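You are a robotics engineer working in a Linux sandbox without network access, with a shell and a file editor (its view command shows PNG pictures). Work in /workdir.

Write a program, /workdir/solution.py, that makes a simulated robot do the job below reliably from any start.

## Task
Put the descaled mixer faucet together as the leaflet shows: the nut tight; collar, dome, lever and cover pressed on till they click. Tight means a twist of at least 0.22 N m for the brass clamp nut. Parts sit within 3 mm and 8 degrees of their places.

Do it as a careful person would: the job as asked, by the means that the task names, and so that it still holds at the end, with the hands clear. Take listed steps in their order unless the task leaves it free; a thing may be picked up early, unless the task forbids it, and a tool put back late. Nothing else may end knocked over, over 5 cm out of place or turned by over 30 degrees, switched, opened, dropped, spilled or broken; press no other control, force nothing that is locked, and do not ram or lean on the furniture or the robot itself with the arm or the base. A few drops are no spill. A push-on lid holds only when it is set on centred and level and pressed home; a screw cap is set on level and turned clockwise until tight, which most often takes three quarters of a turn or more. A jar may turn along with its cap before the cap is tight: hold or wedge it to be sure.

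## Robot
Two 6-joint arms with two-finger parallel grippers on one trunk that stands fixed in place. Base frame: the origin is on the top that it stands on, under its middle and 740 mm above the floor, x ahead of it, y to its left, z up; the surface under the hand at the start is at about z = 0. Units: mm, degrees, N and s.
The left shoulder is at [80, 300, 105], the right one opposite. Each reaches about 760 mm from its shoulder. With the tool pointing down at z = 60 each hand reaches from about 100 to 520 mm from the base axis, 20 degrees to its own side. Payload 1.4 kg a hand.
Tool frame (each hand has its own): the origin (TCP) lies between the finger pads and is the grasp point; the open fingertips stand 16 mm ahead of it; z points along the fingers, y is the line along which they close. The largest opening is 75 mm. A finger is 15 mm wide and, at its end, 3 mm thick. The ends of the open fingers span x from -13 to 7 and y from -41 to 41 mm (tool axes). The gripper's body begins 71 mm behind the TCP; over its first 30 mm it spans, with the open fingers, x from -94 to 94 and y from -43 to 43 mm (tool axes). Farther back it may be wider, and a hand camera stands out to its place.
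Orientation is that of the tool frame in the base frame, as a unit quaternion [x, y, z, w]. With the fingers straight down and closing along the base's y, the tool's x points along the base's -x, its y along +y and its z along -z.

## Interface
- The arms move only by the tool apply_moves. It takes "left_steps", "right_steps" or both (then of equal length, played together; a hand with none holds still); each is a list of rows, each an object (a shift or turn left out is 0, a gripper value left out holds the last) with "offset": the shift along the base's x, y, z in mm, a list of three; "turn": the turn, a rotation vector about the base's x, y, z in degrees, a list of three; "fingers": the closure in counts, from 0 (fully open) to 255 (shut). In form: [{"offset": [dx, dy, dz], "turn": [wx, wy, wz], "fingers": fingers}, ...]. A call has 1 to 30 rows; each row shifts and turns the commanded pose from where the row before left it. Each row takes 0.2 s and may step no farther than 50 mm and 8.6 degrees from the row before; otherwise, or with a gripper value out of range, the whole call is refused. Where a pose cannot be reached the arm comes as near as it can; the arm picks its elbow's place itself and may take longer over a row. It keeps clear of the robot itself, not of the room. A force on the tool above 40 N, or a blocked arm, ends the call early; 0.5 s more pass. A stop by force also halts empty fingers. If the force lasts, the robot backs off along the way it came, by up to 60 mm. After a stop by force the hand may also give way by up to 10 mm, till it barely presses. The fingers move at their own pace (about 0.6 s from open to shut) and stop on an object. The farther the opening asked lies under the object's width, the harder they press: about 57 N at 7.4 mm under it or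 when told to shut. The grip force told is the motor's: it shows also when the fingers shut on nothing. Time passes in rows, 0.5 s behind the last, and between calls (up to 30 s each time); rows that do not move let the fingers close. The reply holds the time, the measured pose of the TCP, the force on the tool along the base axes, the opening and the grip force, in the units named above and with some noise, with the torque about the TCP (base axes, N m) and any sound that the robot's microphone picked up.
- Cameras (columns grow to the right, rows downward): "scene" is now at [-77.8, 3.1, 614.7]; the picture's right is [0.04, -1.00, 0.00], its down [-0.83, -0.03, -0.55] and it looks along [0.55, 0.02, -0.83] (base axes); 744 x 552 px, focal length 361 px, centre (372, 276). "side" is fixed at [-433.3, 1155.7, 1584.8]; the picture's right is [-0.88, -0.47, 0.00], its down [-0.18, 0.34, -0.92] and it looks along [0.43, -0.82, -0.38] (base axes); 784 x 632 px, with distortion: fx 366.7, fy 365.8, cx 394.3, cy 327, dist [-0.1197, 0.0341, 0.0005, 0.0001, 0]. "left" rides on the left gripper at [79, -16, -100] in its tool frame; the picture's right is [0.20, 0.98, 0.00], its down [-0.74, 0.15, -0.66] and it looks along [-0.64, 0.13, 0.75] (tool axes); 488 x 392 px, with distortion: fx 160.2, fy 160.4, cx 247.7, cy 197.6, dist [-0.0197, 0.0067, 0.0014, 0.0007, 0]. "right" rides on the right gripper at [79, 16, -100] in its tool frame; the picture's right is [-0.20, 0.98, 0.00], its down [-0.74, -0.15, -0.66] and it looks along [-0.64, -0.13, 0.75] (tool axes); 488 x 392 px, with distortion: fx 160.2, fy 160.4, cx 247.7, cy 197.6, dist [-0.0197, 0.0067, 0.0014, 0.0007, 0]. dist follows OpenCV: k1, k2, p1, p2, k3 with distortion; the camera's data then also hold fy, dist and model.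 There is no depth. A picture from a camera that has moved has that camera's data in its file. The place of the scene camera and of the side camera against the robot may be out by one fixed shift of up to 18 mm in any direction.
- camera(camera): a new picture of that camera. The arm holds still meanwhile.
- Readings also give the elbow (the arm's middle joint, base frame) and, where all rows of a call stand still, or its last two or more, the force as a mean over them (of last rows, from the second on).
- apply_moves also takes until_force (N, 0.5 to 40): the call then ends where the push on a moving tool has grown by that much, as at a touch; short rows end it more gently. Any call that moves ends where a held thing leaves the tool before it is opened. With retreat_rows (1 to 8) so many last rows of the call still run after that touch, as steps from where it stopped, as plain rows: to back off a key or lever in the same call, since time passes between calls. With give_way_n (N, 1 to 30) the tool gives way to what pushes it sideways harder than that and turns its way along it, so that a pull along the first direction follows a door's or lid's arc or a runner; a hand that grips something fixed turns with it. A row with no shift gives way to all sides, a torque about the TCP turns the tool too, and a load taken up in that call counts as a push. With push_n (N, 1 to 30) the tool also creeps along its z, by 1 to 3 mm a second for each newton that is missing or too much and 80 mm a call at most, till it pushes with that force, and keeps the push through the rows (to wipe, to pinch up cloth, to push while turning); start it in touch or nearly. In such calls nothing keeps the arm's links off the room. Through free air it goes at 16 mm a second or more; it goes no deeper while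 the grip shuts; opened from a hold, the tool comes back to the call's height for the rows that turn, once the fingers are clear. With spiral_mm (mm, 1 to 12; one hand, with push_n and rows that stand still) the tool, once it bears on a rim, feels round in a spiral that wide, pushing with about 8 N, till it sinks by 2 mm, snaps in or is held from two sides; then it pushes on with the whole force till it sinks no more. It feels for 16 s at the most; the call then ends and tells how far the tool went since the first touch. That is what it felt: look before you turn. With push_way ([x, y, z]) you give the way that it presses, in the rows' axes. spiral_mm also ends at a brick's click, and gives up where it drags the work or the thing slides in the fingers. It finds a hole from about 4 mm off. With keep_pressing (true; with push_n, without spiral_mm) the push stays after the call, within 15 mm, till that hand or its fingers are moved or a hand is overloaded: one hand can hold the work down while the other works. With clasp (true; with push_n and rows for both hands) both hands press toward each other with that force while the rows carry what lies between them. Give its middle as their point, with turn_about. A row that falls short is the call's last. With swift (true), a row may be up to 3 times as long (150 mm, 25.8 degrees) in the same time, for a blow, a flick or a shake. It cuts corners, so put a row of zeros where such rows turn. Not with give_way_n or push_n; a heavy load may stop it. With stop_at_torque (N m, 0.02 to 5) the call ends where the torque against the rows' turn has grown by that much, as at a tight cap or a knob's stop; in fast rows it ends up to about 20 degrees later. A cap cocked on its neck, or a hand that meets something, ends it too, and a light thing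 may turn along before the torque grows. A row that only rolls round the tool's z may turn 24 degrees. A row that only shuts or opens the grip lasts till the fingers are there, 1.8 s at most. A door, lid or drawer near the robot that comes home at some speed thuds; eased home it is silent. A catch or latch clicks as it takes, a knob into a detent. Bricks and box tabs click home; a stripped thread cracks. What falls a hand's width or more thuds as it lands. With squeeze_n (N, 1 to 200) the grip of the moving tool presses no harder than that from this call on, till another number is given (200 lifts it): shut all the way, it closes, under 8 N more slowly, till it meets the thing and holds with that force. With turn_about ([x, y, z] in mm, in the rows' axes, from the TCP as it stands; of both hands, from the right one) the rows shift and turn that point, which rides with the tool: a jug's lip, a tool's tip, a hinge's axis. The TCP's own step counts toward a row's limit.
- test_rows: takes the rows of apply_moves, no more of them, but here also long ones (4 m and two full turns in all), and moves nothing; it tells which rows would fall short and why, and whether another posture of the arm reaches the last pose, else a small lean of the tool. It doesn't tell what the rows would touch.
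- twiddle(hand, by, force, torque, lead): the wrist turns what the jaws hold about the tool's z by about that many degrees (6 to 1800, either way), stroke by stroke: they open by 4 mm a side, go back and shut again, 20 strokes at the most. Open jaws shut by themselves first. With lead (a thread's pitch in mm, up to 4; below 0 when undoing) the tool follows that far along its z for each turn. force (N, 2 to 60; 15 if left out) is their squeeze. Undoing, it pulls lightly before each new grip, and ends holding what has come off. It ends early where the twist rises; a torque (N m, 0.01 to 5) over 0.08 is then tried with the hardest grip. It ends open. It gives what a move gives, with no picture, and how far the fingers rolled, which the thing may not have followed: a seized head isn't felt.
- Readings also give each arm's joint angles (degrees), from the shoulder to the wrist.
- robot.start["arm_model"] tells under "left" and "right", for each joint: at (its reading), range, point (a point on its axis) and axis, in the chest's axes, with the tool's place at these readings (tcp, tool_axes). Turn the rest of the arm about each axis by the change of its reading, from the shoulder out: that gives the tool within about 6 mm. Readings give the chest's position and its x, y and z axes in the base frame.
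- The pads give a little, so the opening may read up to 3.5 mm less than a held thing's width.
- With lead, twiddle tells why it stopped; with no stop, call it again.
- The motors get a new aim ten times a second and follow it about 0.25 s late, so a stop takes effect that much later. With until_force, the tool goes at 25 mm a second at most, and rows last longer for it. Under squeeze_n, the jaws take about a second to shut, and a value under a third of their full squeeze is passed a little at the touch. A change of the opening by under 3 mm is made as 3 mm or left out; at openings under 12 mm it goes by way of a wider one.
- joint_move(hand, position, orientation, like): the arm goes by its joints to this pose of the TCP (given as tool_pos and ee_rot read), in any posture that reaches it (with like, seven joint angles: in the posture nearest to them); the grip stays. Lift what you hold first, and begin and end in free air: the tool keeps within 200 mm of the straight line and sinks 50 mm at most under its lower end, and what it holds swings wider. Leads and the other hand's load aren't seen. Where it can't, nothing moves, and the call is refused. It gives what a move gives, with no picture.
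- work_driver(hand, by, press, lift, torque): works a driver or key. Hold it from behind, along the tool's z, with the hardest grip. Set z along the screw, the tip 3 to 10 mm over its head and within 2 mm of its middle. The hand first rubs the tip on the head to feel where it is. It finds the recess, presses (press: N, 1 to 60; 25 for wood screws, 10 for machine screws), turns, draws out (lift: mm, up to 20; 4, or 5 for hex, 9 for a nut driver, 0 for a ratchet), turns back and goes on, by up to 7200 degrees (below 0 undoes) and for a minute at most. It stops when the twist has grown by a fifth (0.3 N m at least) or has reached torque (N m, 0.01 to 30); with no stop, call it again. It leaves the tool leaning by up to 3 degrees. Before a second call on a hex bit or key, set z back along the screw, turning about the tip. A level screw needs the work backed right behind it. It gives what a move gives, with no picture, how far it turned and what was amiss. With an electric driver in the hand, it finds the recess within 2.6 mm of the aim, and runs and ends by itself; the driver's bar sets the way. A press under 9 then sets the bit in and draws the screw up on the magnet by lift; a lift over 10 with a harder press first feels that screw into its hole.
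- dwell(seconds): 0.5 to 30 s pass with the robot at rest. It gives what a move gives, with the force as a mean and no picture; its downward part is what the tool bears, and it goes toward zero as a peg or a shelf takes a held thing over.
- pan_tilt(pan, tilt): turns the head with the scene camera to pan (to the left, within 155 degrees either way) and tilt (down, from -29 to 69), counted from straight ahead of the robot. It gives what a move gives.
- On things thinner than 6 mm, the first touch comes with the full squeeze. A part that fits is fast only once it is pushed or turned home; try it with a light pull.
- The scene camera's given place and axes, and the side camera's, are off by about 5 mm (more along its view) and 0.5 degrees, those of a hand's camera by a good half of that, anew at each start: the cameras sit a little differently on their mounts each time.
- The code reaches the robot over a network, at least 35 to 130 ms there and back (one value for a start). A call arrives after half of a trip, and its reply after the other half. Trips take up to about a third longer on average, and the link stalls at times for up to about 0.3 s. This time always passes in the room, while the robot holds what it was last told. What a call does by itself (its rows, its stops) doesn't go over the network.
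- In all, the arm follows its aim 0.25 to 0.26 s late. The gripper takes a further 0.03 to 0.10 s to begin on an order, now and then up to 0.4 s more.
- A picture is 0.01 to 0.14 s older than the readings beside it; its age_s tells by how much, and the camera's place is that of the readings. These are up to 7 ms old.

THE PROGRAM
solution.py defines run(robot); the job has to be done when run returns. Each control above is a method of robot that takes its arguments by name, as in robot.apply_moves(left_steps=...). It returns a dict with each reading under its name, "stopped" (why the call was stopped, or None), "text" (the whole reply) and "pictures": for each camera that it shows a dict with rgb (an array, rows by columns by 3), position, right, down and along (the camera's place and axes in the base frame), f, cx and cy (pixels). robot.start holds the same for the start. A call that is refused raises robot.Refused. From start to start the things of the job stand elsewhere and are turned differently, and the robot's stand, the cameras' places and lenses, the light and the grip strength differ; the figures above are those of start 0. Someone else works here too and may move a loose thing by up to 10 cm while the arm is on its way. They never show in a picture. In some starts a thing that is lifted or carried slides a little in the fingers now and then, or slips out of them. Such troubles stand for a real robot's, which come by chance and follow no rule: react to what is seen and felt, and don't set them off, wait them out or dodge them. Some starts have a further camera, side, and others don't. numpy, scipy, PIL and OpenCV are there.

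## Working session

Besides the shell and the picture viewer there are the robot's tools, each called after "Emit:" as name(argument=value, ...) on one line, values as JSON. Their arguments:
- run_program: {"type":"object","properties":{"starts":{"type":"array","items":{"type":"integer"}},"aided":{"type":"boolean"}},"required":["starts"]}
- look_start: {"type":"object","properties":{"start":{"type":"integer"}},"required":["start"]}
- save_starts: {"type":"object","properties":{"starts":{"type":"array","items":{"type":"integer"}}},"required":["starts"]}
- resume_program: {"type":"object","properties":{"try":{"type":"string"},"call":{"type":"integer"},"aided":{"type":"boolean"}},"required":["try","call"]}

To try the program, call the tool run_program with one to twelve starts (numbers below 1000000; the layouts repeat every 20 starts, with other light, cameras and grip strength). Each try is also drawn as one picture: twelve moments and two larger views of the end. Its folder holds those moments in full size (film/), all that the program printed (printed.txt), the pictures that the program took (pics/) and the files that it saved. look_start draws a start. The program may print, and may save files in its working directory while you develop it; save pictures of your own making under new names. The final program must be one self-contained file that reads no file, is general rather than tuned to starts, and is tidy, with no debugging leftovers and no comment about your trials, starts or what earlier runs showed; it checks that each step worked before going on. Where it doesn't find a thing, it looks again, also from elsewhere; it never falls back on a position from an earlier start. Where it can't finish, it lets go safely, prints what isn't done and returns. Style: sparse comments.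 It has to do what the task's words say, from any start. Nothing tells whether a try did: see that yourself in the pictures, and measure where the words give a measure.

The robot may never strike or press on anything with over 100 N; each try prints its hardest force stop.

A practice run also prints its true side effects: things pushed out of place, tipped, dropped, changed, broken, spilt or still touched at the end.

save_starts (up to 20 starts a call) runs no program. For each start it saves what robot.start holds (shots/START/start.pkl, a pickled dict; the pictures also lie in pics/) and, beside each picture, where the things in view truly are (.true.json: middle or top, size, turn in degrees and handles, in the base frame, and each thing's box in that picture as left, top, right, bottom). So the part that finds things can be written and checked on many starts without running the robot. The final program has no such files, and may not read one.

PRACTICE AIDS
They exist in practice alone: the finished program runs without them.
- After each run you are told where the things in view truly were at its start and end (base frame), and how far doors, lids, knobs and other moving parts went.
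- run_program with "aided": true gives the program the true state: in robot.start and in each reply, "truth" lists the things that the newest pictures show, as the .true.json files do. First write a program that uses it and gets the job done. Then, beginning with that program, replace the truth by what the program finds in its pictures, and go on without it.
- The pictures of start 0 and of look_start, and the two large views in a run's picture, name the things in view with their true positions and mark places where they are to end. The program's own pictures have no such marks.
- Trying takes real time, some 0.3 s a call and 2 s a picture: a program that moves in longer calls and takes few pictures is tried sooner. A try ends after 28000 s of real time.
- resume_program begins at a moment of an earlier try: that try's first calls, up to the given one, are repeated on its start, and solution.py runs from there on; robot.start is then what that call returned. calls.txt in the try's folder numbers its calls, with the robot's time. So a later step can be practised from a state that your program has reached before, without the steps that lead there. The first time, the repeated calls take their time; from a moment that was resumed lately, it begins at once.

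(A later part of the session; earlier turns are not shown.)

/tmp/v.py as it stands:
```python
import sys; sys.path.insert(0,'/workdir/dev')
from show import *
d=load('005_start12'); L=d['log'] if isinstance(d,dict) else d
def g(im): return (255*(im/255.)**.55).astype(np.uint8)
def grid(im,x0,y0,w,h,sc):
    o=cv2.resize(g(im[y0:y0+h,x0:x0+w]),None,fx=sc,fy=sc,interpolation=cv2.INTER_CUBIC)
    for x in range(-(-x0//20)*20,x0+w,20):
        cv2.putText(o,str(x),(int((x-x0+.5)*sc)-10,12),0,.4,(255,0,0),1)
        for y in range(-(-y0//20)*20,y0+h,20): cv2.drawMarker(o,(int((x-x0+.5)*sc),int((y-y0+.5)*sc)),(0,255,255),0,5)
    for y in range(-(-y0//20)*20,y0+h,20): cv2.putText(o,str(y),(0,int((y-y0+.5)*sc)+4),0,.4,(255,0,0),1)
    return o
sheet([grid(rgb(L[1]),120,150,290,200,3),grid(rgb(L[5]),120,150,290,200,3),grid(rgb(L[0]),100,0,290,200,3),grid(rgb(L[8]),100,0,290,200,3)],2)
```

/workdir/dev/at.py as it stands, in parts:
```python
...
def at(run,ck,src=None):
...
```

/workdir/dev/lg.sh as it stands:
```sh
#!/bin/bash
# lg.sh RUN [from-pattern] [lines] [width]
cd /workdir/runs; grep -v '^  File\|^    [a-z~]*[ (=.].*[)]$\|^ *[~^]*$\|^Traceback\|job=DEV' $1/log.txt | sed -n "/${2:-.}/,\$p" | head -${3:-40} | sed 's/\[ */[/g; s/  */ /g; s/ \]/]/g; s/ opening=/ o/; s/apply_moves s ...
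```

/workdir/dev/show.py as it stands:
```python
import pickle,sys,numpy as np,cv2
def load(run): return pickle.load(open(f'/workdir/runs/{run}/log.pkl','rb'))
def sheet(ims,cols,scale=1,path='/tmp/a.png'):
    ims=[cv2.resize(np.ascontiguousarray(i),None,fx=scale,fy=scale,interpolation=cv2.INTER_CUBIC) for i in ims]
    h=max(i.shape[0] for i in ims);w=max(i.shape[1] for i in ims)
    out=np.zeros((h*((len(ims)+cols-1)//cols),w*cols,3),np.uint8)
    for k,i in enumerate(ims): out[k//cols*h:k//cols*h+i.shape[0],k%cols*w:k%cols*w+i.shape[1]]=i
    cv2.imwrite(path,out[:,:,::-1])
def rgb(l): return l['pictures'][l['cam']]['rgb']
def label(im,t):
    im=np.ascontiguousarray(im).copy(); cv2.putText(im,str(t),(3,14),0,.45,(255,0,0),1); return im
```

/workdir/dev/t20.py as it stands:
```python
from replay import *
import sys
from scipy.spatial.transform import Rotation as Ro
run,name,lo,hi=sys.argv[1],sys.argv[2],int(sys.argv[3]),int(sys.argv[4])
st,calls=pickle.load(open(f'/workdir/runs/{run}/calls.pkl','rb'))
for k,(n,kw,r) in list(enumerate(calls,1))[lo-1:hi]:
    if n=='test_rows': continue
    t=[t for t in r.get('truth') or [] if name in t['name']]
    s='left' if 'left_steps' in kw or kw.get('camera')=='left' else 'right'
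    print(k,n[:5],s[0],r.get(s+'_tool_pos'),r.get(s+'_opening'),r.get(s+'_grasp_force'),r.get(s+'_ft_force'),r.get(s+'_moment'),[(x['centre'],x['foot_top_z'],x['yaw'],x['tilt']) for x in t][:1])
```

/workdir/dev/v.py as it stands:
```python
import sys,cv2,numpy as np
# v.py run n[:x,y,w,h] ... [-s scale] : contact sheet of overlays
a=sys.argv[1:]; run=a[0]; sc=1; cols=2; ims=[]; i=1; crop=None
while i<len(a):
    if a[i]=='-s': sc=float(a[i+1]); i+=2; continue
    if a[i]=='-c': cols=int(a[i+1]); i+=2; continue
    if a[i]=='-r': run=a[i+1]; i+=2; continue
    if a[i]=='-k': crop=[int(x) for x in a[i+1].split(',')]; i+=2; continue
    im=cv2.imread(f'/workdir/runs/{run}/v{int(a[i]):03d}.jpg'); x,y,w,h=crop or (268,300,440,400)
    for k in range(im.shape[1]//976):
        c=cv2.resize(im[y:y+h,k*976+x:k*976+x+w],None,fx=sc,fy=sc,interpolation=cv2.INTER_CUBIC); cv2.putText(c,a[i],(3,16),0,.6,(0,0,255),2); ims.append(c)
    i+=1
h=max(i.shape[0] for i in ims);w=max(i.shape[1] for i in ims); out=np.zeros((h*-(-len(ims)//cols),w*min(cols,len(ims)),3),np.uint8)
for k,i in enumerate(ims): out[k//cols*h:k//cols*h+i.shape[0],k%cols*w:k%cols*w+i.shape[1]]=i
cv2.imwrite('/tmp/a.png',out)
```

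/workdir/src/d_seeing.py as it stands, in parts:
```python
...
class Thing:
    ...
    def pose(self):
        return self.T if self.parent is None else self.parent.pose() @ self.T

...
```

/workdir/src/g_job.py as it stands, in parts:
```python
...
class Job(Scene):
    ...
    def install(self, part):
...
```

```bash
cd /workdir; python dev/v.py 028_start212 -k 0,0,976,784 -s 0.75 105 106 107 -c 2; dev/lg.sh 028_start212 "\[80[0-9]\]" 14 200
```

```text
[801] align dome on [-0.9 0.4 176.9] t0.2 y-35.3 p[-1 0 0][0 2 0] T[-10 -3 175] t3 y-40 b.00 b.65 #131 met=0.54 o54.8
[812] depth dome on [-0.5 1.2 173.4] t1.3 y-35.4 p[-1 0 1][0 6 0] T[-9 -2 176] t2 y-40 b.00 #132 met=0.69 o54.8
[812] BLOCKED dome on [-0.5 1.2 173.4] t1.3 y-35.4
[814] depth dome on [0.1 1. 175.2] t3.0 y-35.3 p[-1 0 1][0 6 0] T[-10 -1 175] t4 y-40 b.00 #133 met=0.68 o54.8
[814] SETBACK the dome does not go on
 apply_moves stopped: stopped in row 19 (left hand): the force on the tool passed its limit at 51 N 
[817] SETBACK the left hand met something
 apply_moves stopped: stopped in row 7 (left hand): the force on the tool passed its limit at 40 N 
[819] SETBACK the left hand met something
 apply_moves stopped: stopped in row 8 (left hand): the arm was blocked
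[821] SETBACK the left hand met something
 apply_moves stopped: stopped in row 9 (left hand): the arm was blocked
[823] SETBACK the left hand met something
 apply_moves stopped: stopped in row 9 (left hand): the arm was blocked
```

View /tmp/a.png

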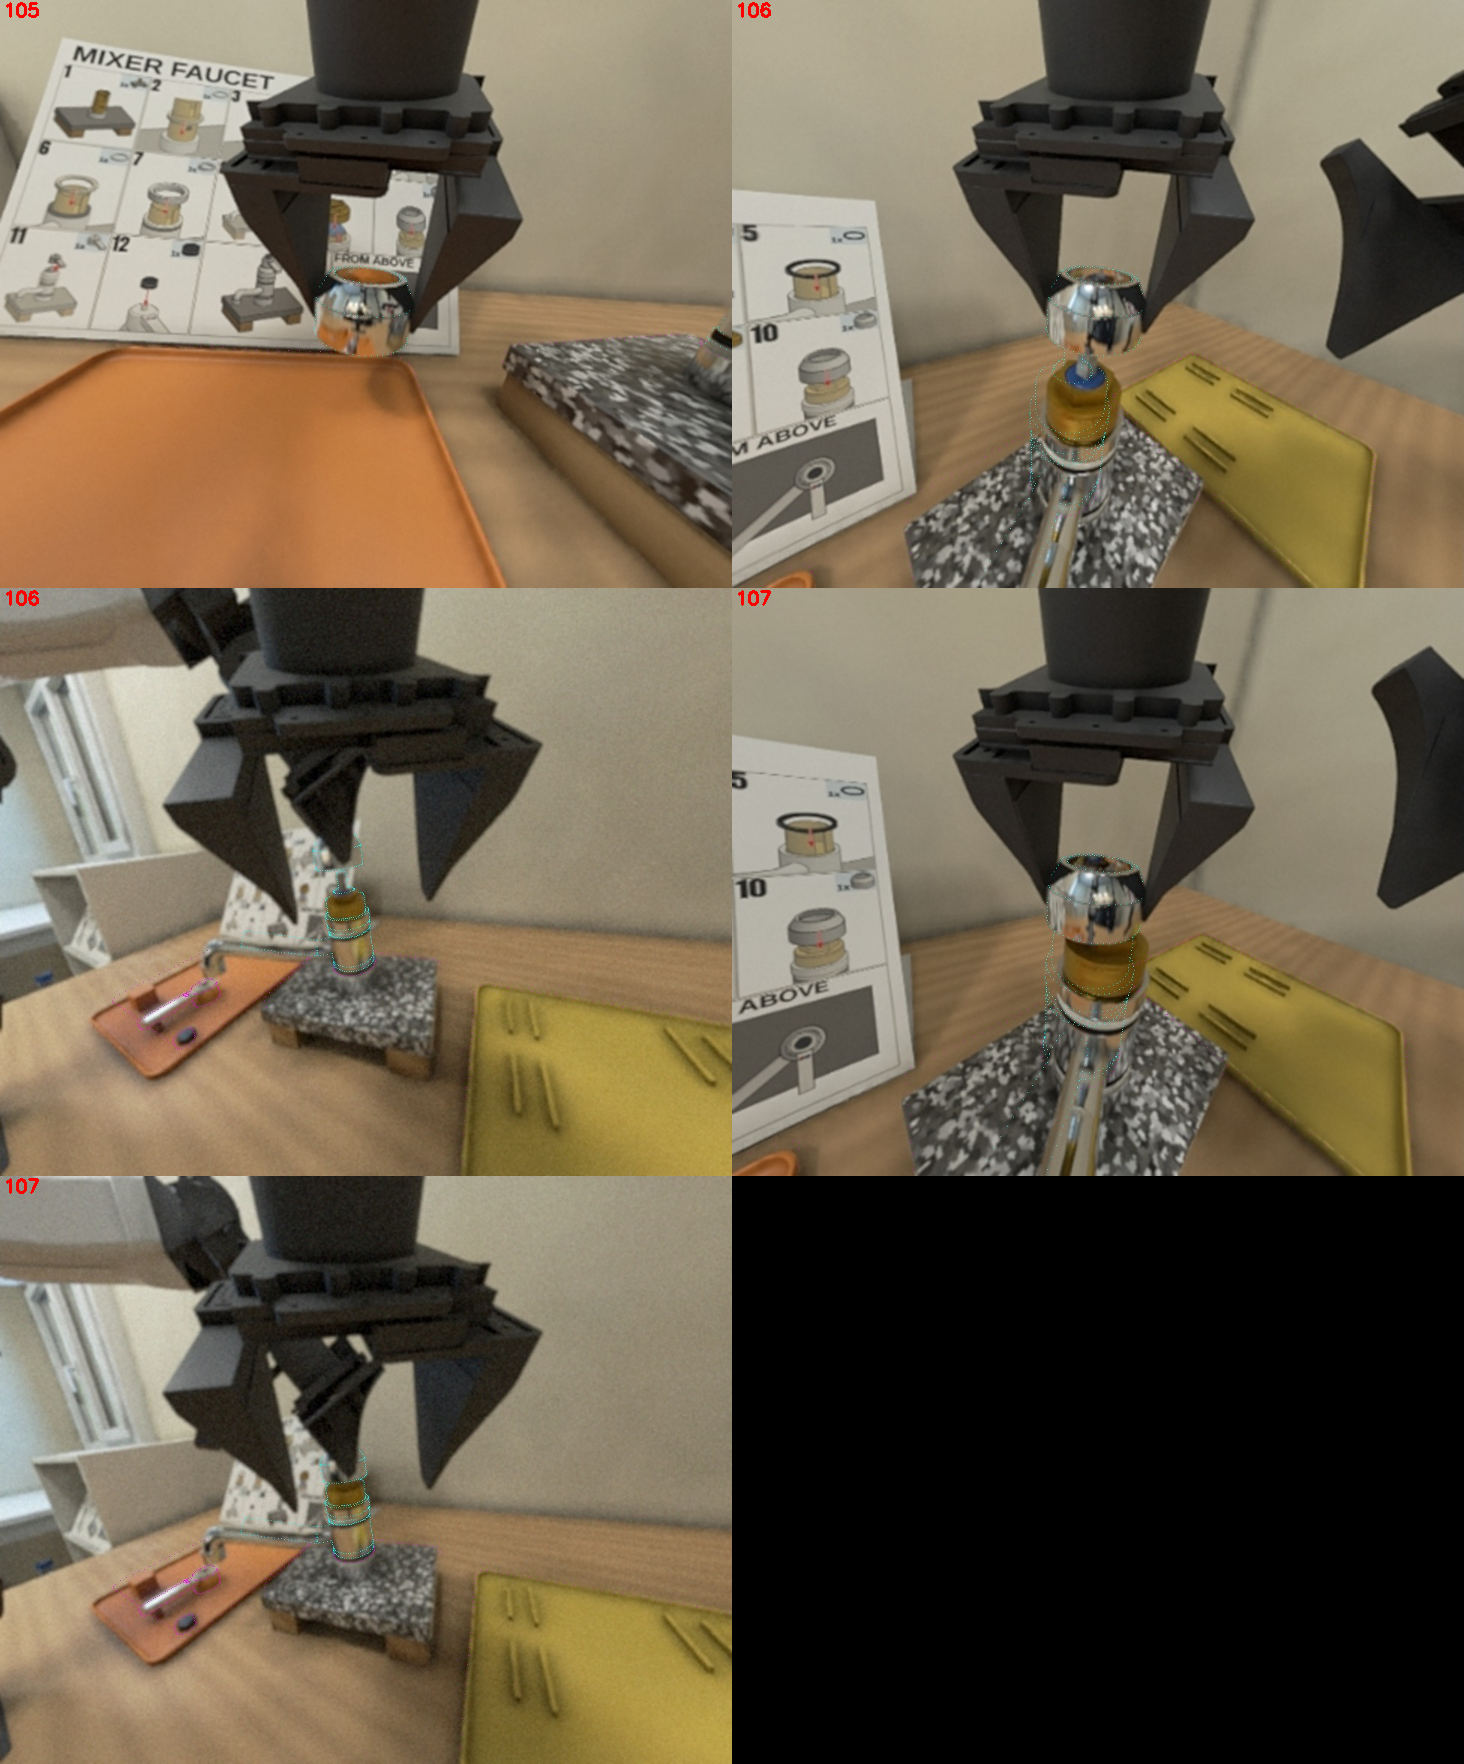

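```bash
cd /workdir; dev/lg.sh 028_start212 "CHECKPOINT 7a" 80 170 | grep -v "feel\|stopped" | head -24 | cut -c1-150; grep "joints=" runs/028_start212/log.txt | sed 's/.*#/#/' | head; cat dev/replay.py dev/at.py
```

```text
CHECKPOINT 7a call 508 cpu 160
[510] align nut on [0.5 -1.3 213.3] t0.4 y67.8 p[-1 0 -1][0 0 0] T[0 0 212] t1 y70 b.00 b.67 #85 met=0.84 o48.0
[516] align nut on [2. 0.1 166.] t0.5 y68.6 p[-1 0 -1][0 0 0] T[3 0 165] t1 y71 b.00 b.66 #86 met=0.68 o48.0
[524] depth nut on [-0.4 0.9 154.6] t0.2 y67.9 p[0 0 -1][0 0 0] T[0 0 153] t0 y70 b.00 #87 met=0.56 o48.0
[536] regrip nut on [0. 0. 149.] t0.0 y68.0 T[0 0 153] t0 y70 b.56 #88 span=[90.9 10.9] idle=0
[542] regrip nut on [0. 0. 149.] t0.0 y68.0 T[0 0 153] t0 y-8 b.52 #89 span=[90.9 10.9] idle=0.19
[548] regrip nut on [0. 0. 149.] t0.0 y68.0 T[0 0 153] t0 y-87 b.52 #90 span=[90.9 10.9] idle=0.14
[554] regrip nut on [0. 0. 149.] t0.0 y68.0 T[0 0 152] t0 y-166 b.54 #91 span=[90.9 10.9] idle=0.2
[563] regrip nut on [-0. 0. 149.] t0.0 y68.0 T[0 0 152] t0 y114 b.57 #92 span=[90.9 10.9] idle=0.16
[570] regrip nut on [-0. 0. 149.] t0.0 y68.0 T[0 0 152] t0 y35 b.54 #93 span=[90.9 10.9] idle=0.15
[576] regrip nut on [0. 0. 149.] t0.0 y68.0 T[0 0 151] t0 y-43 b.53 #94 span=[90.9 10.9] idle=0.16
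[582] regrip nut on [0. 0. 149.] t0.0 y68.0 T[0 0 151] t0 y-122 b.54 #95 span=[90.9 10.9] idle=0.18
[589] regrip nut on [0. 0. 149.] t0.0 y68.0 T[0 0 151] t0 y159 b.55 #96 span=[90.9 10.9] idle=0.17
[595] regrip nut on [-0. 0. 149.] t0.0 y68.0 T[0 0 150] t0 y80 b.53 #97 span=[90.9 10.9] idle=0.15
[603] regrip nut on [0. 0. 149.] t0.0 y68.0 T[0 0 150] t0 y2 b.52 #98 span=[90.9 10.9] idle=0.16
[609] regrip nut on [0. 0. 149.] t0.0 y68.0 T[0 0 150] t0 y-77 b.54 #99 span=[90.9 10.9] idle=0.16
[615] regrip nut on [0. 0. 149.] t0.0 y68.0 T[0 0 149] t0 y-157 b.53 #100 span=[90.9 10.9] idle=0.14
[621] regrip nut on [0. 0. 149.] t0.0 y68.0 T[0 0 149] t0 y124 b.50 #101 span=[90.9 10.9] idle=0.17
[638] released nut on [-0.1 -0.1 148.4] t0.1 y68.0 T[0 0 149] t0 y56 b.00 b.69 #102 met=0.75 heard=0
CHECKPOINT 7 call 638 cpu 182
[639] plan dome at [394.1 217.4 4.] t0.1 y180.0 arm=left heading=-13.9 lean=30.0 post=-45.8 room=30.2
[645] approach dome at [393.7 215.2 4.] t0.1 y180.0 T[401 210 4] t0 y-180 | oran.78 #103 met=0.47
[649] approach dome at [393.5 215.3 4.1] t0.1 y180.0 T[401 210 4] t0 y-180 | oran.83 #104 met=0.46
[655] gripped dome at [393.5 215.3 4.1] t0.1 y180.0 o54.8
#1 joints=[ 0.2 -0.1 -0.  -0.7  0.6 -0.4]
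#2 joints=[ 0.  -0.2 -0.  -0.3  0.6 -0.1] mount=[ 0.8  1.5 -0.1]
#3 joints=[ 0.5  0.2  0.1  1.4  0.9 -1.6] mount=[ 3.6  1.7 -3.6]
#4 joints=[ 1.  -0.4  0.3 -0.4  0.9  1.9]
#5 joints=[ 1.2 -0.4  0.3 -0.5  1.   2.1]
#6 joints=[ 1.3 -0.6  0.4 -0.3  0.9  2.2]
#7 joints=[ 1.4 -0.6  0.5 -0.3  1.1  2.3]
#8 joints=[ 1.4 -0.7  0.6 -0.3  1.   2.3]
#9 joints=[ 1.5 -0.5  0.5 -0.3  1.1  2.3]
#10 joints=[-0.6 -0.6  0.7  1.6 -0.3 -5.2]
"""replay.py RUN MAIN: runs the current sources open-loop on the recorded replies of a run."""
import sys,glob,os,pickle,cv2,numpy as np
class Replay:
    class Refused(Exception): pass
    def __init__(s,run): s.start,s.calls=pickle.load(open(f'/workdir/runs/{run}/calls.pkl','rb')); s.k=0
    def __getattr__(s,name):
        kind=lambda n,kw:(n,'fingers' in str(kw),tuple(k for k in kw if 'steps' in k),kw.get('camera'))
        def call(**kw):
            if name=='test_rows':
                if s.calls[s.k][0]!=name: return {'text':'every row is in reach'}
            else:
                while s.calls[s.k][0]=='test_rows': s.k+=1
                want=kind(name,kw)
                if kind(*s.calls[s.k][:2])!=want:
                    if name=='apply_moves' and not want[1]: return s.last
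                    while kind(*s.calls[s.k][:2])!=want: s.k+=1
            n,_,r=s.calls[s.k]; s.k+=1
            r=dict(r,pictures={c:dict(p,rgb=cv2.imdecode(p['rgb'],1)) for c,p in r.get('pictures',{}).items()})
            if 'left_tool_pos' in r: s.last=r
            return r
        return call
def load(main=None):
    G={}
    for f in sorted(glob.glob('/workdir/src/[a-y]_*.py'))+['/workdir/dev/z_dev.py']+([f'/workdir/dev/{main}.py'] if main else []): exec(compile(open(f).read(),f,'exec'),G)
    return G
if __name__=='__main__':
    for run in sys.argv[2:]:
        G=load(sys.argv[1]); d=f'/workdir/runs/re_{run}'; os.makedirs(d,exist_ok=True); os.chdir(d); G['run'](Replay(run))
"""at(RUN, CK): the job as it stood at a checkpoint, on a replay of the run from there."""
import re,os,numpy as np
from replay import *
def at(run,ck,src=None):
    G=load() if not src else {}
    if src: exec(compile(open(f'/workdir/runs/{run}/solution.py').read(),'sol','exec'),G)
    log=open(f'/workdir/runs/{run}/log.txt').read(); calls=[int(c) for c in re.findall(rf'CHECKPOINT {ck} call (\d+)',log)]
    R=Replay(run); base=int(re.search(r'^\[(\d+)\]',log,re.M).group(1)); base=0 if base<30 else base-1
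    R.k=calls[-1]-base; last=[r for n,_,r in R.calls[:R.k] if 'left_tool_pos' in r][-1]; R.last=dict(last,pictures={})
    class Rob:
        Refused=R.Refused; start=R.start
        def dwell(s,**k): return R.last
        def __getattr__(s,n): return getattr(R,n)
    d=f'/workdir/runs/re_{run}'; os.makedirs(d,exist_ok=True); os.chdir(d)
    G['DEV']['log']=open('log.txt','w'); G['DEV']['base']=calls[-1]-1
    job=G['resume'](G['Recorder'](Rob()),f'{run}/ck_{ck}.pkl'); return G,job,R
def spy(G,job,part,lo,hi):
    A=G['Arm']; cj=A.command_joints
    def w(s,commands,rest=3,**o):
        r=cj(s,commands,rest,**o); n=G['DEV']['base']+len(G['DEV']['calls'])
        if lo<=n<=hi: print(n,s.side[0],len(commands),'q',s.links.q.round(1),'c-q',(s.command-s.links.q).round(1),'way',s.way.round().astype(int),'at',job.standing(part)[:3,3].round(1),'F',s.force.round().astype(int))
        if n>hi: raise SystemExit
        return r
    A.command_joints=w
```

```bash
cd /workdir/dev; export OMP_NUM_THREADS=1; cat > t22.py <<'E'
# t22.py RUN CK last: traces each match call in a replay from a checkpoint
from at import *
import sys
G,job,R=at(sys.argv[1],sys.argv[2]); W=G['World']; m=W.match; hi=int(sys.argv[3]); f=W.fit
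def fit(s,shots,things,reaches,start=0):
    r=f(s,shots,things,reaches,start)
    if things[0] is job.body: print('      fit',reaches[0],np.round(r,2),job.body.pose()[:3,3].round(1),round(G['bearing'](job.body.pose()[:3,0]),1))
    return r
def w(s,shots,things,floor,*a,**k):
    n=G['DEV']['base']+len(G['DEV']['calls'])
    if n>hi: raise SystemExit
    r=m(s,shots,things,floor,*a,**k); arm=[a for a in job.arms if a.camera is shots[0].camera][0]
    print(n,arm.side[0],things[0].name[:8],len(things),'anew' if k.get('anew') else '',round(r,2),'J',arm.links.T.round(1),'body',job.body.pose()[:3,3].round(1),round(G['bearing'](job.body.pose()[:3,0]),1))
    return r
W.match=w; W.fit=fit
for p in job.parts:
    if not p.done: job.install(p)
E
python t22.py 028_start212 7 670
```

```text
645 l orange t 1  0 J [-1.  -0.   0.4  1.5 -0.9 -5.3] body [352.1  -0.4   0.1] -169.8
645 l orange t 1 anew 0.78 J [-1.   0.   0.4  1.5 -0.9 -5.3] body [352.1  -0.4   0.1] -169.8
645 l dome 1 anew 0.47 J [-1.   0.   0.4  1.5 -0.9 -5.3] body [352.1  -0.3   0.1] -169.8
649 l orange t 1  0.83 J [-1.  -0.   0.4  1.5 -0.9 -5.3] body [352.1  -0.3   0.1] -169.8
649 l dome 1 anew 0.46 J [-1.   0.   0.4  1.5 -0.9 -5.3] body [352.1  -0.3   0.1] -169.8
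657 l dome 1 anew 0.7 J [-1.   0.   0.3  1.5 -0.9 -5.3] body [352.1  -0.3   0.1] -169.8
      fit 6 [ 0.6 60.   2.2] [352.   -0.4   0.1] -169.8
660 l faucet b 1  0.62 J [-1.   0.   0.3  1.5 -0.9 -5.3] body [352.   -0.4   0.1] -169.8
660 l white gl 8  0.59 J [-1.   0.1  0.3  1.5 -0.9 -5.3] body [351.3  -0.1   0.1] -170.1
      fit 6 [ 0.6 65.  17.8] [351.6  -0.1   0.1] -170.1
661 r faucet b 1  0 J [ 0.9  0.1  0.2 -0.3  0.6  2.2] body [351.3  -0.1   0.1] -170.1
      fit 24 [ 0.7 65.   0.7] [359.4   4.1  -0. ] -176.1
      fit 24 [ 0.7 65.   3.1] [359.6   4.2  -0. ] -175.9
      fit 24 [ 0.7 65.   3.1] [359.6   4.2  -0. ] -175.9
      fit 6 [ 0.6 65.  17.8] [351.6  -0.1   0.1] -170.1
      fit 24 [ 0.6 65.  17.8] [351.6  -0.1   0.1] -170.1
      fit 24 [ 0.5 64.  22.4] [353.7  -3.7   0.1] -170.1
      fit 24 [ 0.5 64.  22.4] [353.7  -3.7   0.1] -170.1
661 r faucet b 1 anew 0.65 J [ 0.9  0.1  0.2 -0.3  0.6  2.2] body [359.6   4.2  -0. ] -175.9
661 r white gl 8  0 J [ 0.9  0.1  0.2 -0.3  0.6  2.2] body [359.6   4.2  -0. ] -175.9
661 l dome 1 anew 0.51 J [-1.   0.1  0.3  1.5 -0.9 -5.3] body [360.2   4.2  -0. ] -176.0
      fit 6 [ 0.2 63.   0.8] [360.3   4.7  -0. ] -175.5
668 l faucet b 1  0 J [-1.   0.1  0.3  1.5 -0.9 -5.3] body [360.2   4.2  -0. ] -176.0
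      fit 24 [ 0.2 79.   0.5] [379.9 -29.9   0. ] -140.7
      fit 24 [ 0.2 79.   0.7] [379.9 -30.3   0. ] -140.9
      fit 24 [ 0.2 82.   0.5] [401.7 -54.4  -0. ] -141.0
      fit 6 [ 0.2 63.   0.8] [360.3   4.7  -0. ] -175.5
      fit 24 [ 0.1 68.   3. ] [335.8 -23.    0. ] -176.1
      fit 24 [ 0.2 56.   6.2] [340.8 -12.2  -0. ] -177.1
668 l faucet b 1 anew 0 J [-1.   0.1  0.3  1.5 -0.9 -5.3] body [360.2   4.2  -0. ] -176.0
      fit 6 [ 0.2 63.   0.8] [360.3   4.7  -0. ] -175.5
      fit 24 [ 0.6 61.  59.4] [354.2   2.3   0. ] -170.4
668 l faucet b 1  0 J [-1.   0.1  0.3  1.5 -0.9 -5.3] body [360.2   4.2  -0. ] -176.0
      fit 6 [ 0.7 65.   0.5] [360.1   4.2  -0. ] -175.9
669 r faucet b 1  0.65 J [ 0.9  0.1  0.2 -0.3  0.6  2.2] body [360.1   4.2  -0. ] -175.9
669 r white gl 8  0 J [ 0.9  0.1  0.2 -0.3  0.6  2.2] body [360.1   4.2  -0. ] -175.9
669 l dome 1 anew 0.57 J [-1.   0.1  0.3  1.5 -0.9 -5.3] body [360.1   4.6  -0. ] -175.9
```

```bash
cd /workdir; python dev/v.py 028_start212 -k 300,330,340,300 -s 2.4 102 106 -c 2
```

```text
(no output)
```

View /tmp/a.png

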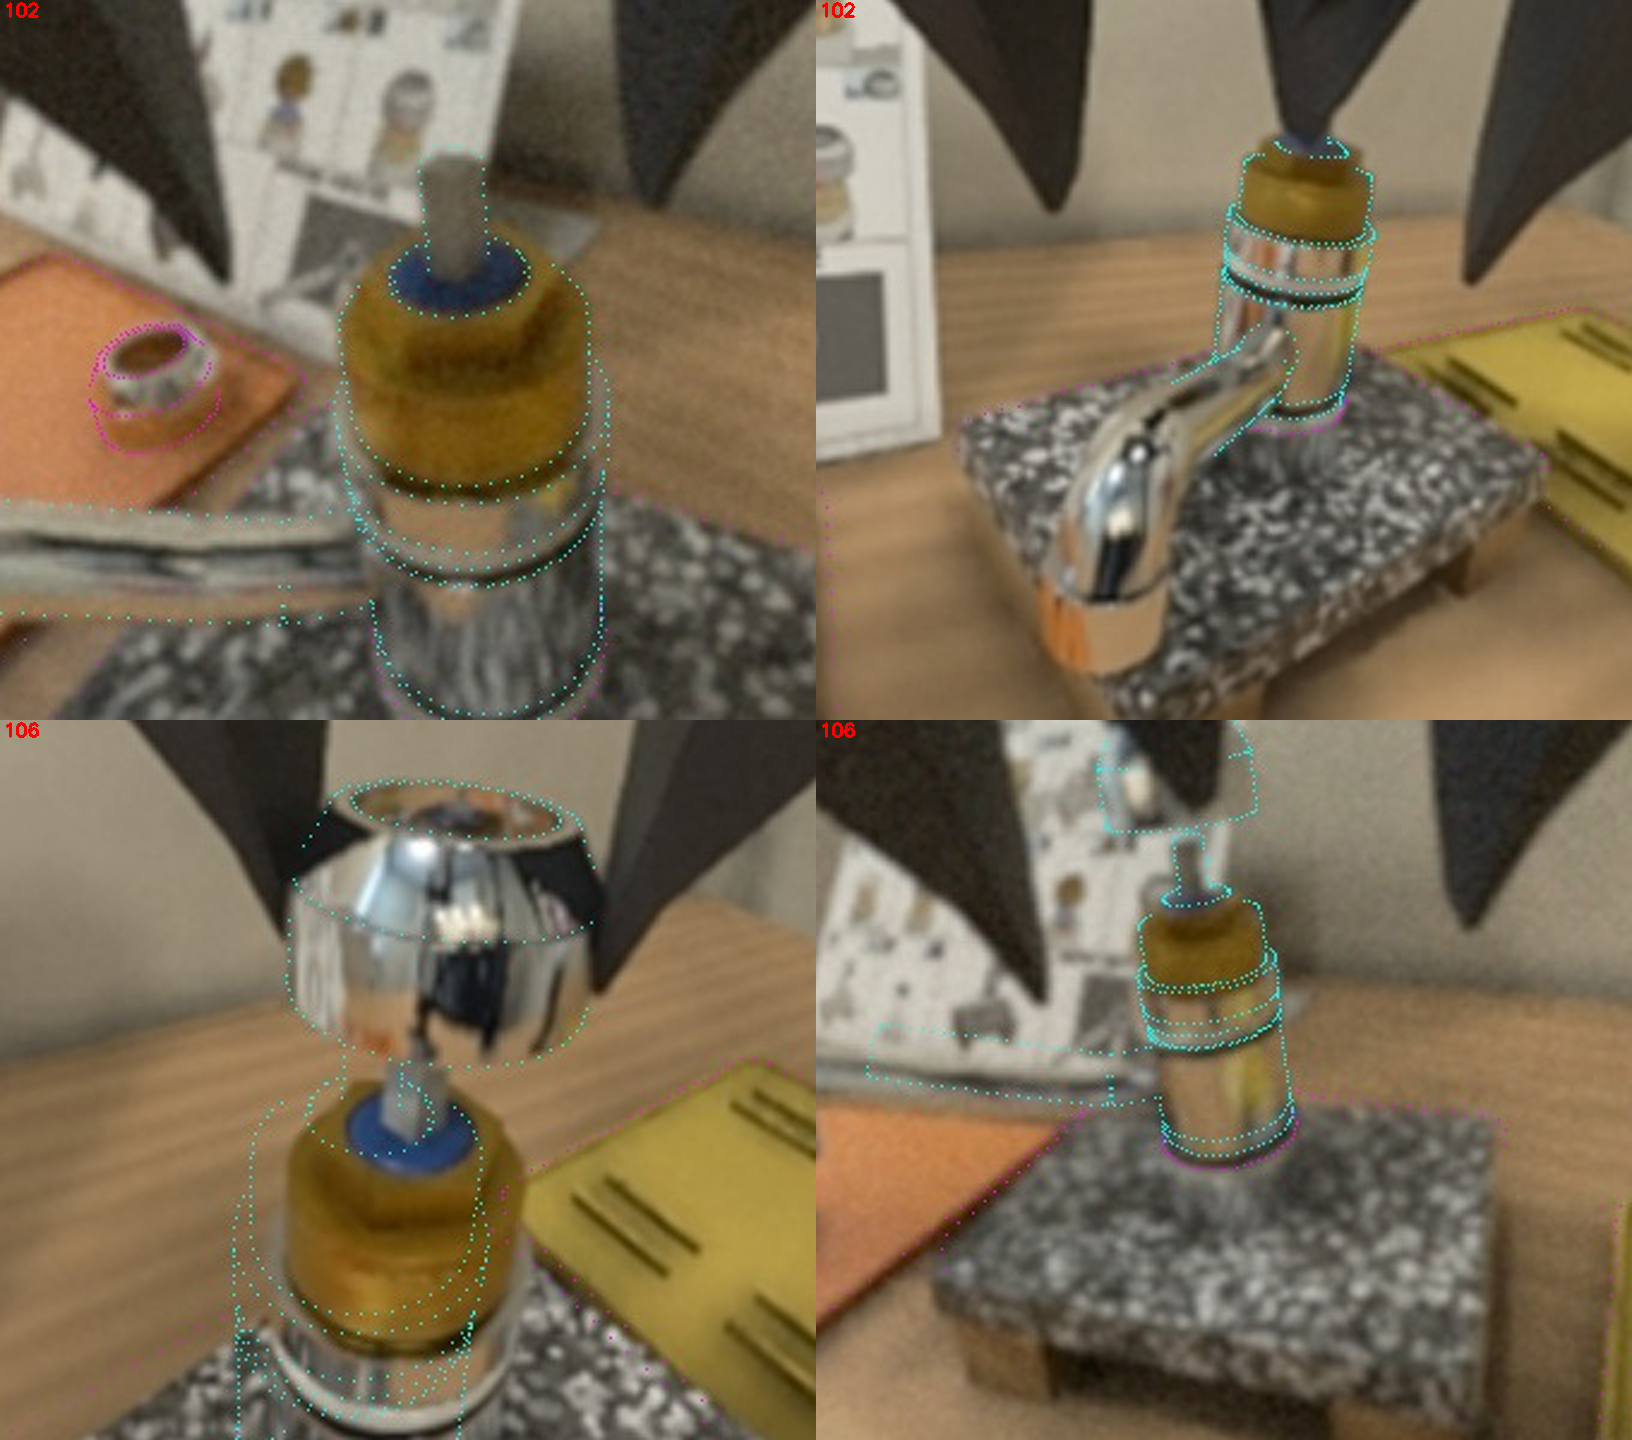

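```bash
cd /workdir; dev/lg.sh 028_start216 "CHECKPOINT 1 " 26 170; echo; dev/lg.sh 028_start221 "CHECKPOINT 1a" 14 170; echo; dev/lg.sh 028_start220 "CHECKPOINT 9 " 10 170
```

```text
CHECKPOINT 1 call 163 cpu 42
[164] plan spou at [439. 350. 4.] t0.0 y177.2 arm=left heading=17.5 lean=26.0 post=-25.6 room=21.3
[170] approach spou at [436.9 349.4 4.1] t0.0 y-178.7 T[440 345 4] t0 y-180 | oran.63 #26 met=0.55
[175] approach spou at [437.2 349.3 4.] t0.0 y-178.8 T[440 345 4] t0 y-180 | oran.71 #27 met=0.44
[179] gripped spou at [437.2 349.3 4.] t0.0 y-178.8 o52.7
[181] lifted spou at [433.2 347.9 53.8] t1.6 y-177.8 p[1 0 -1][0 0 0] T[438 345 51] t2 y-180 | #28 met=0.53 o52.7
CHECKPOINT 2a call 183 cpu 46
[185] align spou on [-0. 4.8 170.6] t0.4 y-55.0 p[1 0 0][0 0 0] T[-1 6 170] t1 y-57 b.61 b.70 #29 met=0.51 o52.7
[191] align spou on [-0.3 0.7 167.8] t0.2 y-55.5 p[1 0 0][0 0 0] T[-1 1 161] t2 y-58 b.57 b.69 #30 met=0.51 o52.7
[202] depth spou on [1.1 -0.9 146.3] t0.4 y-55.4 p[1 0 0][0 0 0] T[1 0 141] t2 y-58 b.57 #31 met=0.55 o52.7
[204] pressed n=5 z=148.0 force=8.7 limit=34.2
[210] released spou on [0. 0. 85.3] t0.0 y-55.3 T[2 0 116] t2 y-59 b.00 b.57 #32 met=0 heard=0
[224] tamped tip=[1.4 -2.1 156.4]
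[225] pressed n=5 z=170.7 force=10.3 limit=24.0
[231] released spou on [0.6 0.4 77.9] t0.5 y-58.8 T[1 -1 116] t2 y-58 b.00 b.60 #33 met=0.37 heard=0
CHECKPOINT 2 call 231 cpu 59
[232] plan BR at [474.4 -311.8 12.] t0.0 y180.0 arm=right heading=-1.6 lean=26.0 post=46.2 room=21.5
[238] approach BR at [474.4 -312.2 12.] t0.0 y180.0 T[467 -316 12] t0 y-170 | yell.67 #34 met=0.92
[241] approach BR at [474.2 -311.8 11.9] t0.0 y180.0 T[467 -316 12] t0 y-170 | yell.64 #35 met=0.86
[247] gripped BR at [474.2 -311.8 11.9] t0.0 y180.0 o4.8
[249] lifted BR at [479.7 -305.5 69.8] t1.8 y-179.8 p[1 0 0][0 -1 0] T[472 -310 68] t2 y-161 | #36 met=0.92 o4.6
CHECKPOINT 3a call 251 cpu 62
[253] SETBACK the faucet is out of sight
[262] plan BR at [474.9 -312.8 11.9] t0.0 y180.0 arm=right heading=-1.8 lean=26.0 post=46.2 room=21.6
[265] approach BR at [474.7 -312.7 11.9] t0.0 y180.0 T[467 -317 12] t0 y-161 | yell.66 #37 met=0.91
[270] approach BR at [474.4 -312.7 11.9] t0.0 y180.0 T[467 -317 12] t0 y-161 | yell.64 #38 met=0.88

CHECKPOINT 1a call 91 cpu 27
[93] align BR on [-0.2 -1.5 172.7] t0.3 y21.4 p[1 0 0][-1 0 0] T[1 -2 172] t0 y34 b.67 b.82 #19 met=0.84 o5.0
[99] align BR on [0. -2.3 166.4] t0.1 y22.0 p[1 0 0][-1 0 1] T[0 -3 166] t1 y35 b.67 b.79 #20 met=0.76 o5.0
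[114] released BR on [0. -0. 80.3] t0.0 y22.6 T[0 -1 146] t14 y35 b.58 b.74 #21 met=0 heard=0
[123] tamped tip=[0.6 0.3 159.8]
[124] pressed n=5 z=174.5 force=7.7 limit=20.8
[130] released BR on [0. -0. 80.3] t0.0 y22.6 T[0 -1 146] t14 y35 b.61 b.76 #22 met=0 heard=0
[143] tamped tip=[1.3 1.2 160.]
[144] pressed n=5 z=174.6 force=8.1 limit=17.4
[150] released BR on [-0. -0. 80.3] t0.0 y22.6 T[0 -1 143] t18 y37 b.59 b.76 #23 met=0 heard=0
[162] tamped tip=[2.3 1.2 159.9]
[163] pressed n=5 z=174.8 force=6.8 limit=15.9
[169] released BR on [0. -0. 80.3] t0.0 y22.6 T[0 -1 145] t14 y35 b.59 b.77 #24 met=0 heard=0
[169] SETBACK the black seal ring does not seat

CHECKPOINT 9 call 712 cpu 153
[713] plan cove at [278.2 189. 4.] t0.0 y-180.0 arm=left heading=-26.9 lean=38.0 post=-47.3 room=31.3
[716] approach cove at [278.4 188.5 4.] t0.0 y-180.0 T[278 192 4] t0 y-180 | oran.62 #113 met=0.91
[719] approach cove at [278.6 188.7 4.] t0.0 y-180.0 T[278 192 4] t0 y-180 | oran.72 #114 met=0.89
[722] gripped cove at [278.6 188.7 4.] t0.0 y-180.0 o20.7
[724] lifted cove at [280.6 188.3 69.8] t1.2 y-179.9 p[0 0 -1][0 0 0] T[280 191 69] t1 y-180 | #115 met=0.6 o20.7
[726] SETBACK the left hand finds no free way
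[734] plan cove at [283.7 190.7 4.] t0.0 y-179.4 arm=left heading=-26.0 lean=38.0 post=-47.3 room=31.1
[740] approach cove at [281.5 187. 3.9] t0.0 y-179.4 T[281 190 4] t0 y-179 | oran.61 #116 met=0.91
[743] approach cove at [281.5 186.8 3.9] t0.0 y-179.4 T[281 190 4] t0 y-179 | oran.69 #117 met=0.86
```

```bash
cd /workdir; for s in 212 213 214 215 216 217 218 219 220 221 222 223; do echo "== $s $(grep -E 'released|tamped' runs/028_start$s/log.txt | sed -E 's/\[ */[/g; s/  */ /g; s/^\[[0-9]+\] released (\S+) .*TRUE \[\S+ \S+ (\S+)\] t(\S+) .*met=(\S+) heard=(.*)/\1:\2,t\3,m\4/; s/.*tamped.*/T/' | head -22| tr '\n' ' ' | sed 's/,t0,/,/g; s/m0\././g')"; done; for s in 212 213 214 215 216 217 218 219 220 221 222 223; do echo "$s $(grep -E 'BLOCKED' runs/028_start$s/log.txt | awk '{print $3}' | uniq -c | tr -s ' \n' ' ')"; done
```

```text
== 212 WR:75,.68 BR:80,.79 spou:81,t2,.5 BR:125,t2,.71 WR:130,t2,.7 coll:136,.48 cart:127,.51 nut:149,.75 
== 213 WR:75,.73 BR:80,.83 spou:81,t2,.53 BR:125,t2,.72 WR:130,t2,.78 coll:136,.56 cart:127,.46 nut:149,.72 dome:148,.57 leve:183,.58 cove:209,.74 
== 214 WR:75,.77 BR:80,.83 spou:81,t2,.61 BR:125,t2,.77 WR:130,t2,.82 coll:136,.6 cart:127,.52 nut:149,.76 dome:148,.66 leve:183,.6 
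== 215 WR:75,.68 BR:145,t12,m0 T BR:80,.8 spou:81,t2,.45 BR:125,t2,.7 WR:130,t2,.72 coll:136,.5 cart:127,.51 nut:149,.73 dome:148,.53 leve:183,.49 cove:209,.76 
== 216 WR:75,.65 BR:139,t27,m0 T BR:142,t19,m0 T BR:80,.8 spou:116,t2,m0 T spou:116,t2,.37 
== 217 WR:75,.65 BR:144,t16,m0 T BR:145,t13,m0 T BR:144,t11,m0 T BR:80,.8 spou:81,t2,.47 BR:142,t21,m0 T BR:142,t21,m0 T BR:142,t20,m0 T BR:125,t1,.7 WR:130,t2,.73 coll:136,.51 cart:127,.44 nut:149,.73 dome:148,.53 T 
== 218 WR:75,.77 BR:144,t15,m0 T BR:144,t12,m0 T BR:144,t11,m0 T BR:80,.86 spou:81,t2,.54 BR:125,t2,.75 WR:130,t2,.8 coll:136,.57 cart:127,.47 nut:149,.79 dome:148,.61 leve:183,.6 
== 219 WR:75,.77 BR:80,.88 spou:81,t2,.53 BR:125,t2,.73 WR:130,t2,.77 coll:136,.61 cart:127,.48 nut:149,.78 dome:148,.62 T leve:183,.49 
== 220 WR:75,.66 BR:80,.86 spou:81,t2,.64 BR:145,t13,m0 T BR:146,t12,m0 T BR:144,t11,m0 T BR:125,t2,.73 WR:130,t2,.79 coll:136,.6 cart:127,.51 nut:149,.77 dome:148,.61 leve:183,.58 
== 221 WR:75,.79 BR:146,t14,m0 T BR:146,t14,m0 T BR:143,t18,m0 T BR:145,t14,m0 
== 222 WR:75,.74 BR:80,.83 spou:81,t2,.57 BR:144,t12,m0 T BR:125,t2,.71 WR:130,t2,.78 coll:136,.58 cart:127,.5 nut:149,.74 dome:148,.65 T leve:183,.57 
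== 223 WR:75,.65 BR:80,.85 spou:84,.49 BR:125,t179,.75 WR:129,t2,.74 coll:136,.51 
212  1 WR 1 coll 7 dome 
213  1 coll 23 cove 
214  1 coll 9 cove 
215  1 nut 2 leve 4 cove 
216 
217  1 leve 7 cove 
218  1 spou 2 leve 28 cove 
219  1 spou 35 cove 
220  1 leve 
221 
222  1 coll 1 dome 16 cove 
223 
```

```bash
cd /workdir; python dev/v.py 028_start221 -k 370,370,240,220 -s 1.6 20 21 22 -r 028_start220 $(grep -m1 "released BR.*met=0 " runs/028_start220/log.txt | sed 's/.*#\([0-9]*\).*/\1/') -c 4; python dev/t20.py 028_start221 black 100 124 | cut -c1-100; cat dev/t18.py | head -20
```

```text
100 apply r [402.6, -55.4, 175.0] 5.0 17.3 [8.4, 6.5, 5.4] [-0.02, 0.14, -0.05] [([454.0, -390.0, 15
101 apply r [402.7, -54.9, 177.5] 5.0 17.2 [-0.3, 1.1, -3.8] [-0.04, -0.14, 0.01] [([454.0, -390.0, 
102 apply r [402.6, -54.2, 177.6] 5.0 17.2 [8.7, 7.0, 5.6] [0.0, 0.12, 0.13] [([454.0, -390.0, 15.0]
103 apply r [402.4, -55.3, 178.4] 5.0 17.5 [-1.3, 1.4, -4.8] [0.03, -0.14, -0.06] [([454.0, -390.0, 
105 apply r [401.0, -53.2, 182.1] 5.0 17.3 [0.4, -1.6, -4.6] [0.11, -0.05, 0.08] [([454.0, -390.0, 1
106 apply r [401.0, -52.8, 182.1] 5.0 17.3 [-0.6, -0.3, 0.8] [0.0, 0.03, 0.09] [([454.0, -390.0, 15.
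107 apply r [400.2, -53.1, 178.7] 5.0 17.4 [-0.6, -0.8, 2.1] [-0.03, 0.1, 0.08] [([454.0, -390.0, 15
108 apply r [400.6, -52.3, 184.1] 5.0 17.6 [1.2, 0.0, -2.7] [0.12, -0.04, 0.08] [([454.0, -390.0, 15
109 apply r [402.1, -53.2, 176.4] 5.0 16.9 [7.6, 7.5, 5.4] [-0.09, 0.08, -0.09] [([454.0, -390.0, 15
110 apply r [402.8, -53.8, 176.2] 18.9 0.1 [7.0, 7.5, 5.7] [-0.06, 0.11, -0.07] [([454.0, -390.0, 15
111 apply r [404.0, -55.6, 192.5] 18.9 0.0 [-8.3, -5.5, -6.6] [0.08, -0.11, -0.08] [([454.0, -390.0,
112 apply r [403.9, -55.6, 192.5] 74.7 0.0 [-3.9, -2.8, -3.0] [0.07, -0.07, -0.1] [([454.0, -390.0, 
113 camer r None None None None None [([454.0, -390.0, 15.0], [12.0, 17.0], -84.0, 0)]
114 camer l None None None None None [([454.0, -390.0, 15.0], [12.0, 17.0], -84.0, 0)]
116 apply r [388.4, -34.8, 198.2] 74.7 0.0 [-6.6, -5.7, -6.1] [-0.05, -0.16, 0.02] [([454.0, -390.0,
117 camer r None None None None None [([454.0, -390.0, 15.0], [12.0, 17.0], -84.0, 0)]
118 camer l None None None None None [([454.0, -390.0, 15.0], [12.0, 17.0], -84.0, 0)]
119 apply r [387.7, -33.0, 153.3] 74.7 0.0 [7.8, 6.3, 3.9] [-0.15, 0.02, 0.0] [([454.0, -390.0, 15.0
120 apply r [385.7, -34.2, 184.5] 74.7 0.1 [-8.7, -5.6, -6.2] [-0.01, -0.12, -0.1] [([454.0, -390.0,
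121 apply r [385.8, -34.2, 184.5] 44.7 0.0 [-6.6, -4.7, -5.3] [0.03, -0.1, -0.07] [([454.0, -390.0, 
122 apply r [387.2, -34.4, 185.1] 44.7 0.0 [-8.7, -5.8, -6.8] [0.16, -0.03, -0.05] [([454.0, -390.0,
123 apply r [386.2, -33.9, 172.8] 44.7 0.1 [7.3, 5.7, 5.5] [-0.03, 0.09, 0.04] [([454.0, -390.0, 15.
124 apply r [385.9, -34.6, 171.5] 44.7 0.2 [1.8, 1.0, 7.7] [-0.04, 0.01, 0.0] [([454.0, -390.0, 15.0
from replay import *
import sys
for run in sys.argv[1:]:
    st,calls=pickle.load(open(f'/workdir/runs/{run}/calls.pkl','rb')); body=None; out=[]; last=None
    for k,(n,kw,r) in enumerate(calls[:260]):
        for t in r.get('truth') or []:
            if t['name']=='faucet body': body=np.array(t['centre'][:2])
        if body is None: continue
        s=[(round(t['centre'][2]),t['tilt']) for t in r.get('truth') or [] if t['name']=='black seal ring' and np.linalg.norm(body-t['centre'][:2])<40]
        if s and s!=last: out.append(f"{k+1}@{r.get('time',0):.0f}:{s}"); last=s
    print(run,' '.join(out).replace(', ',',')[:420])
```

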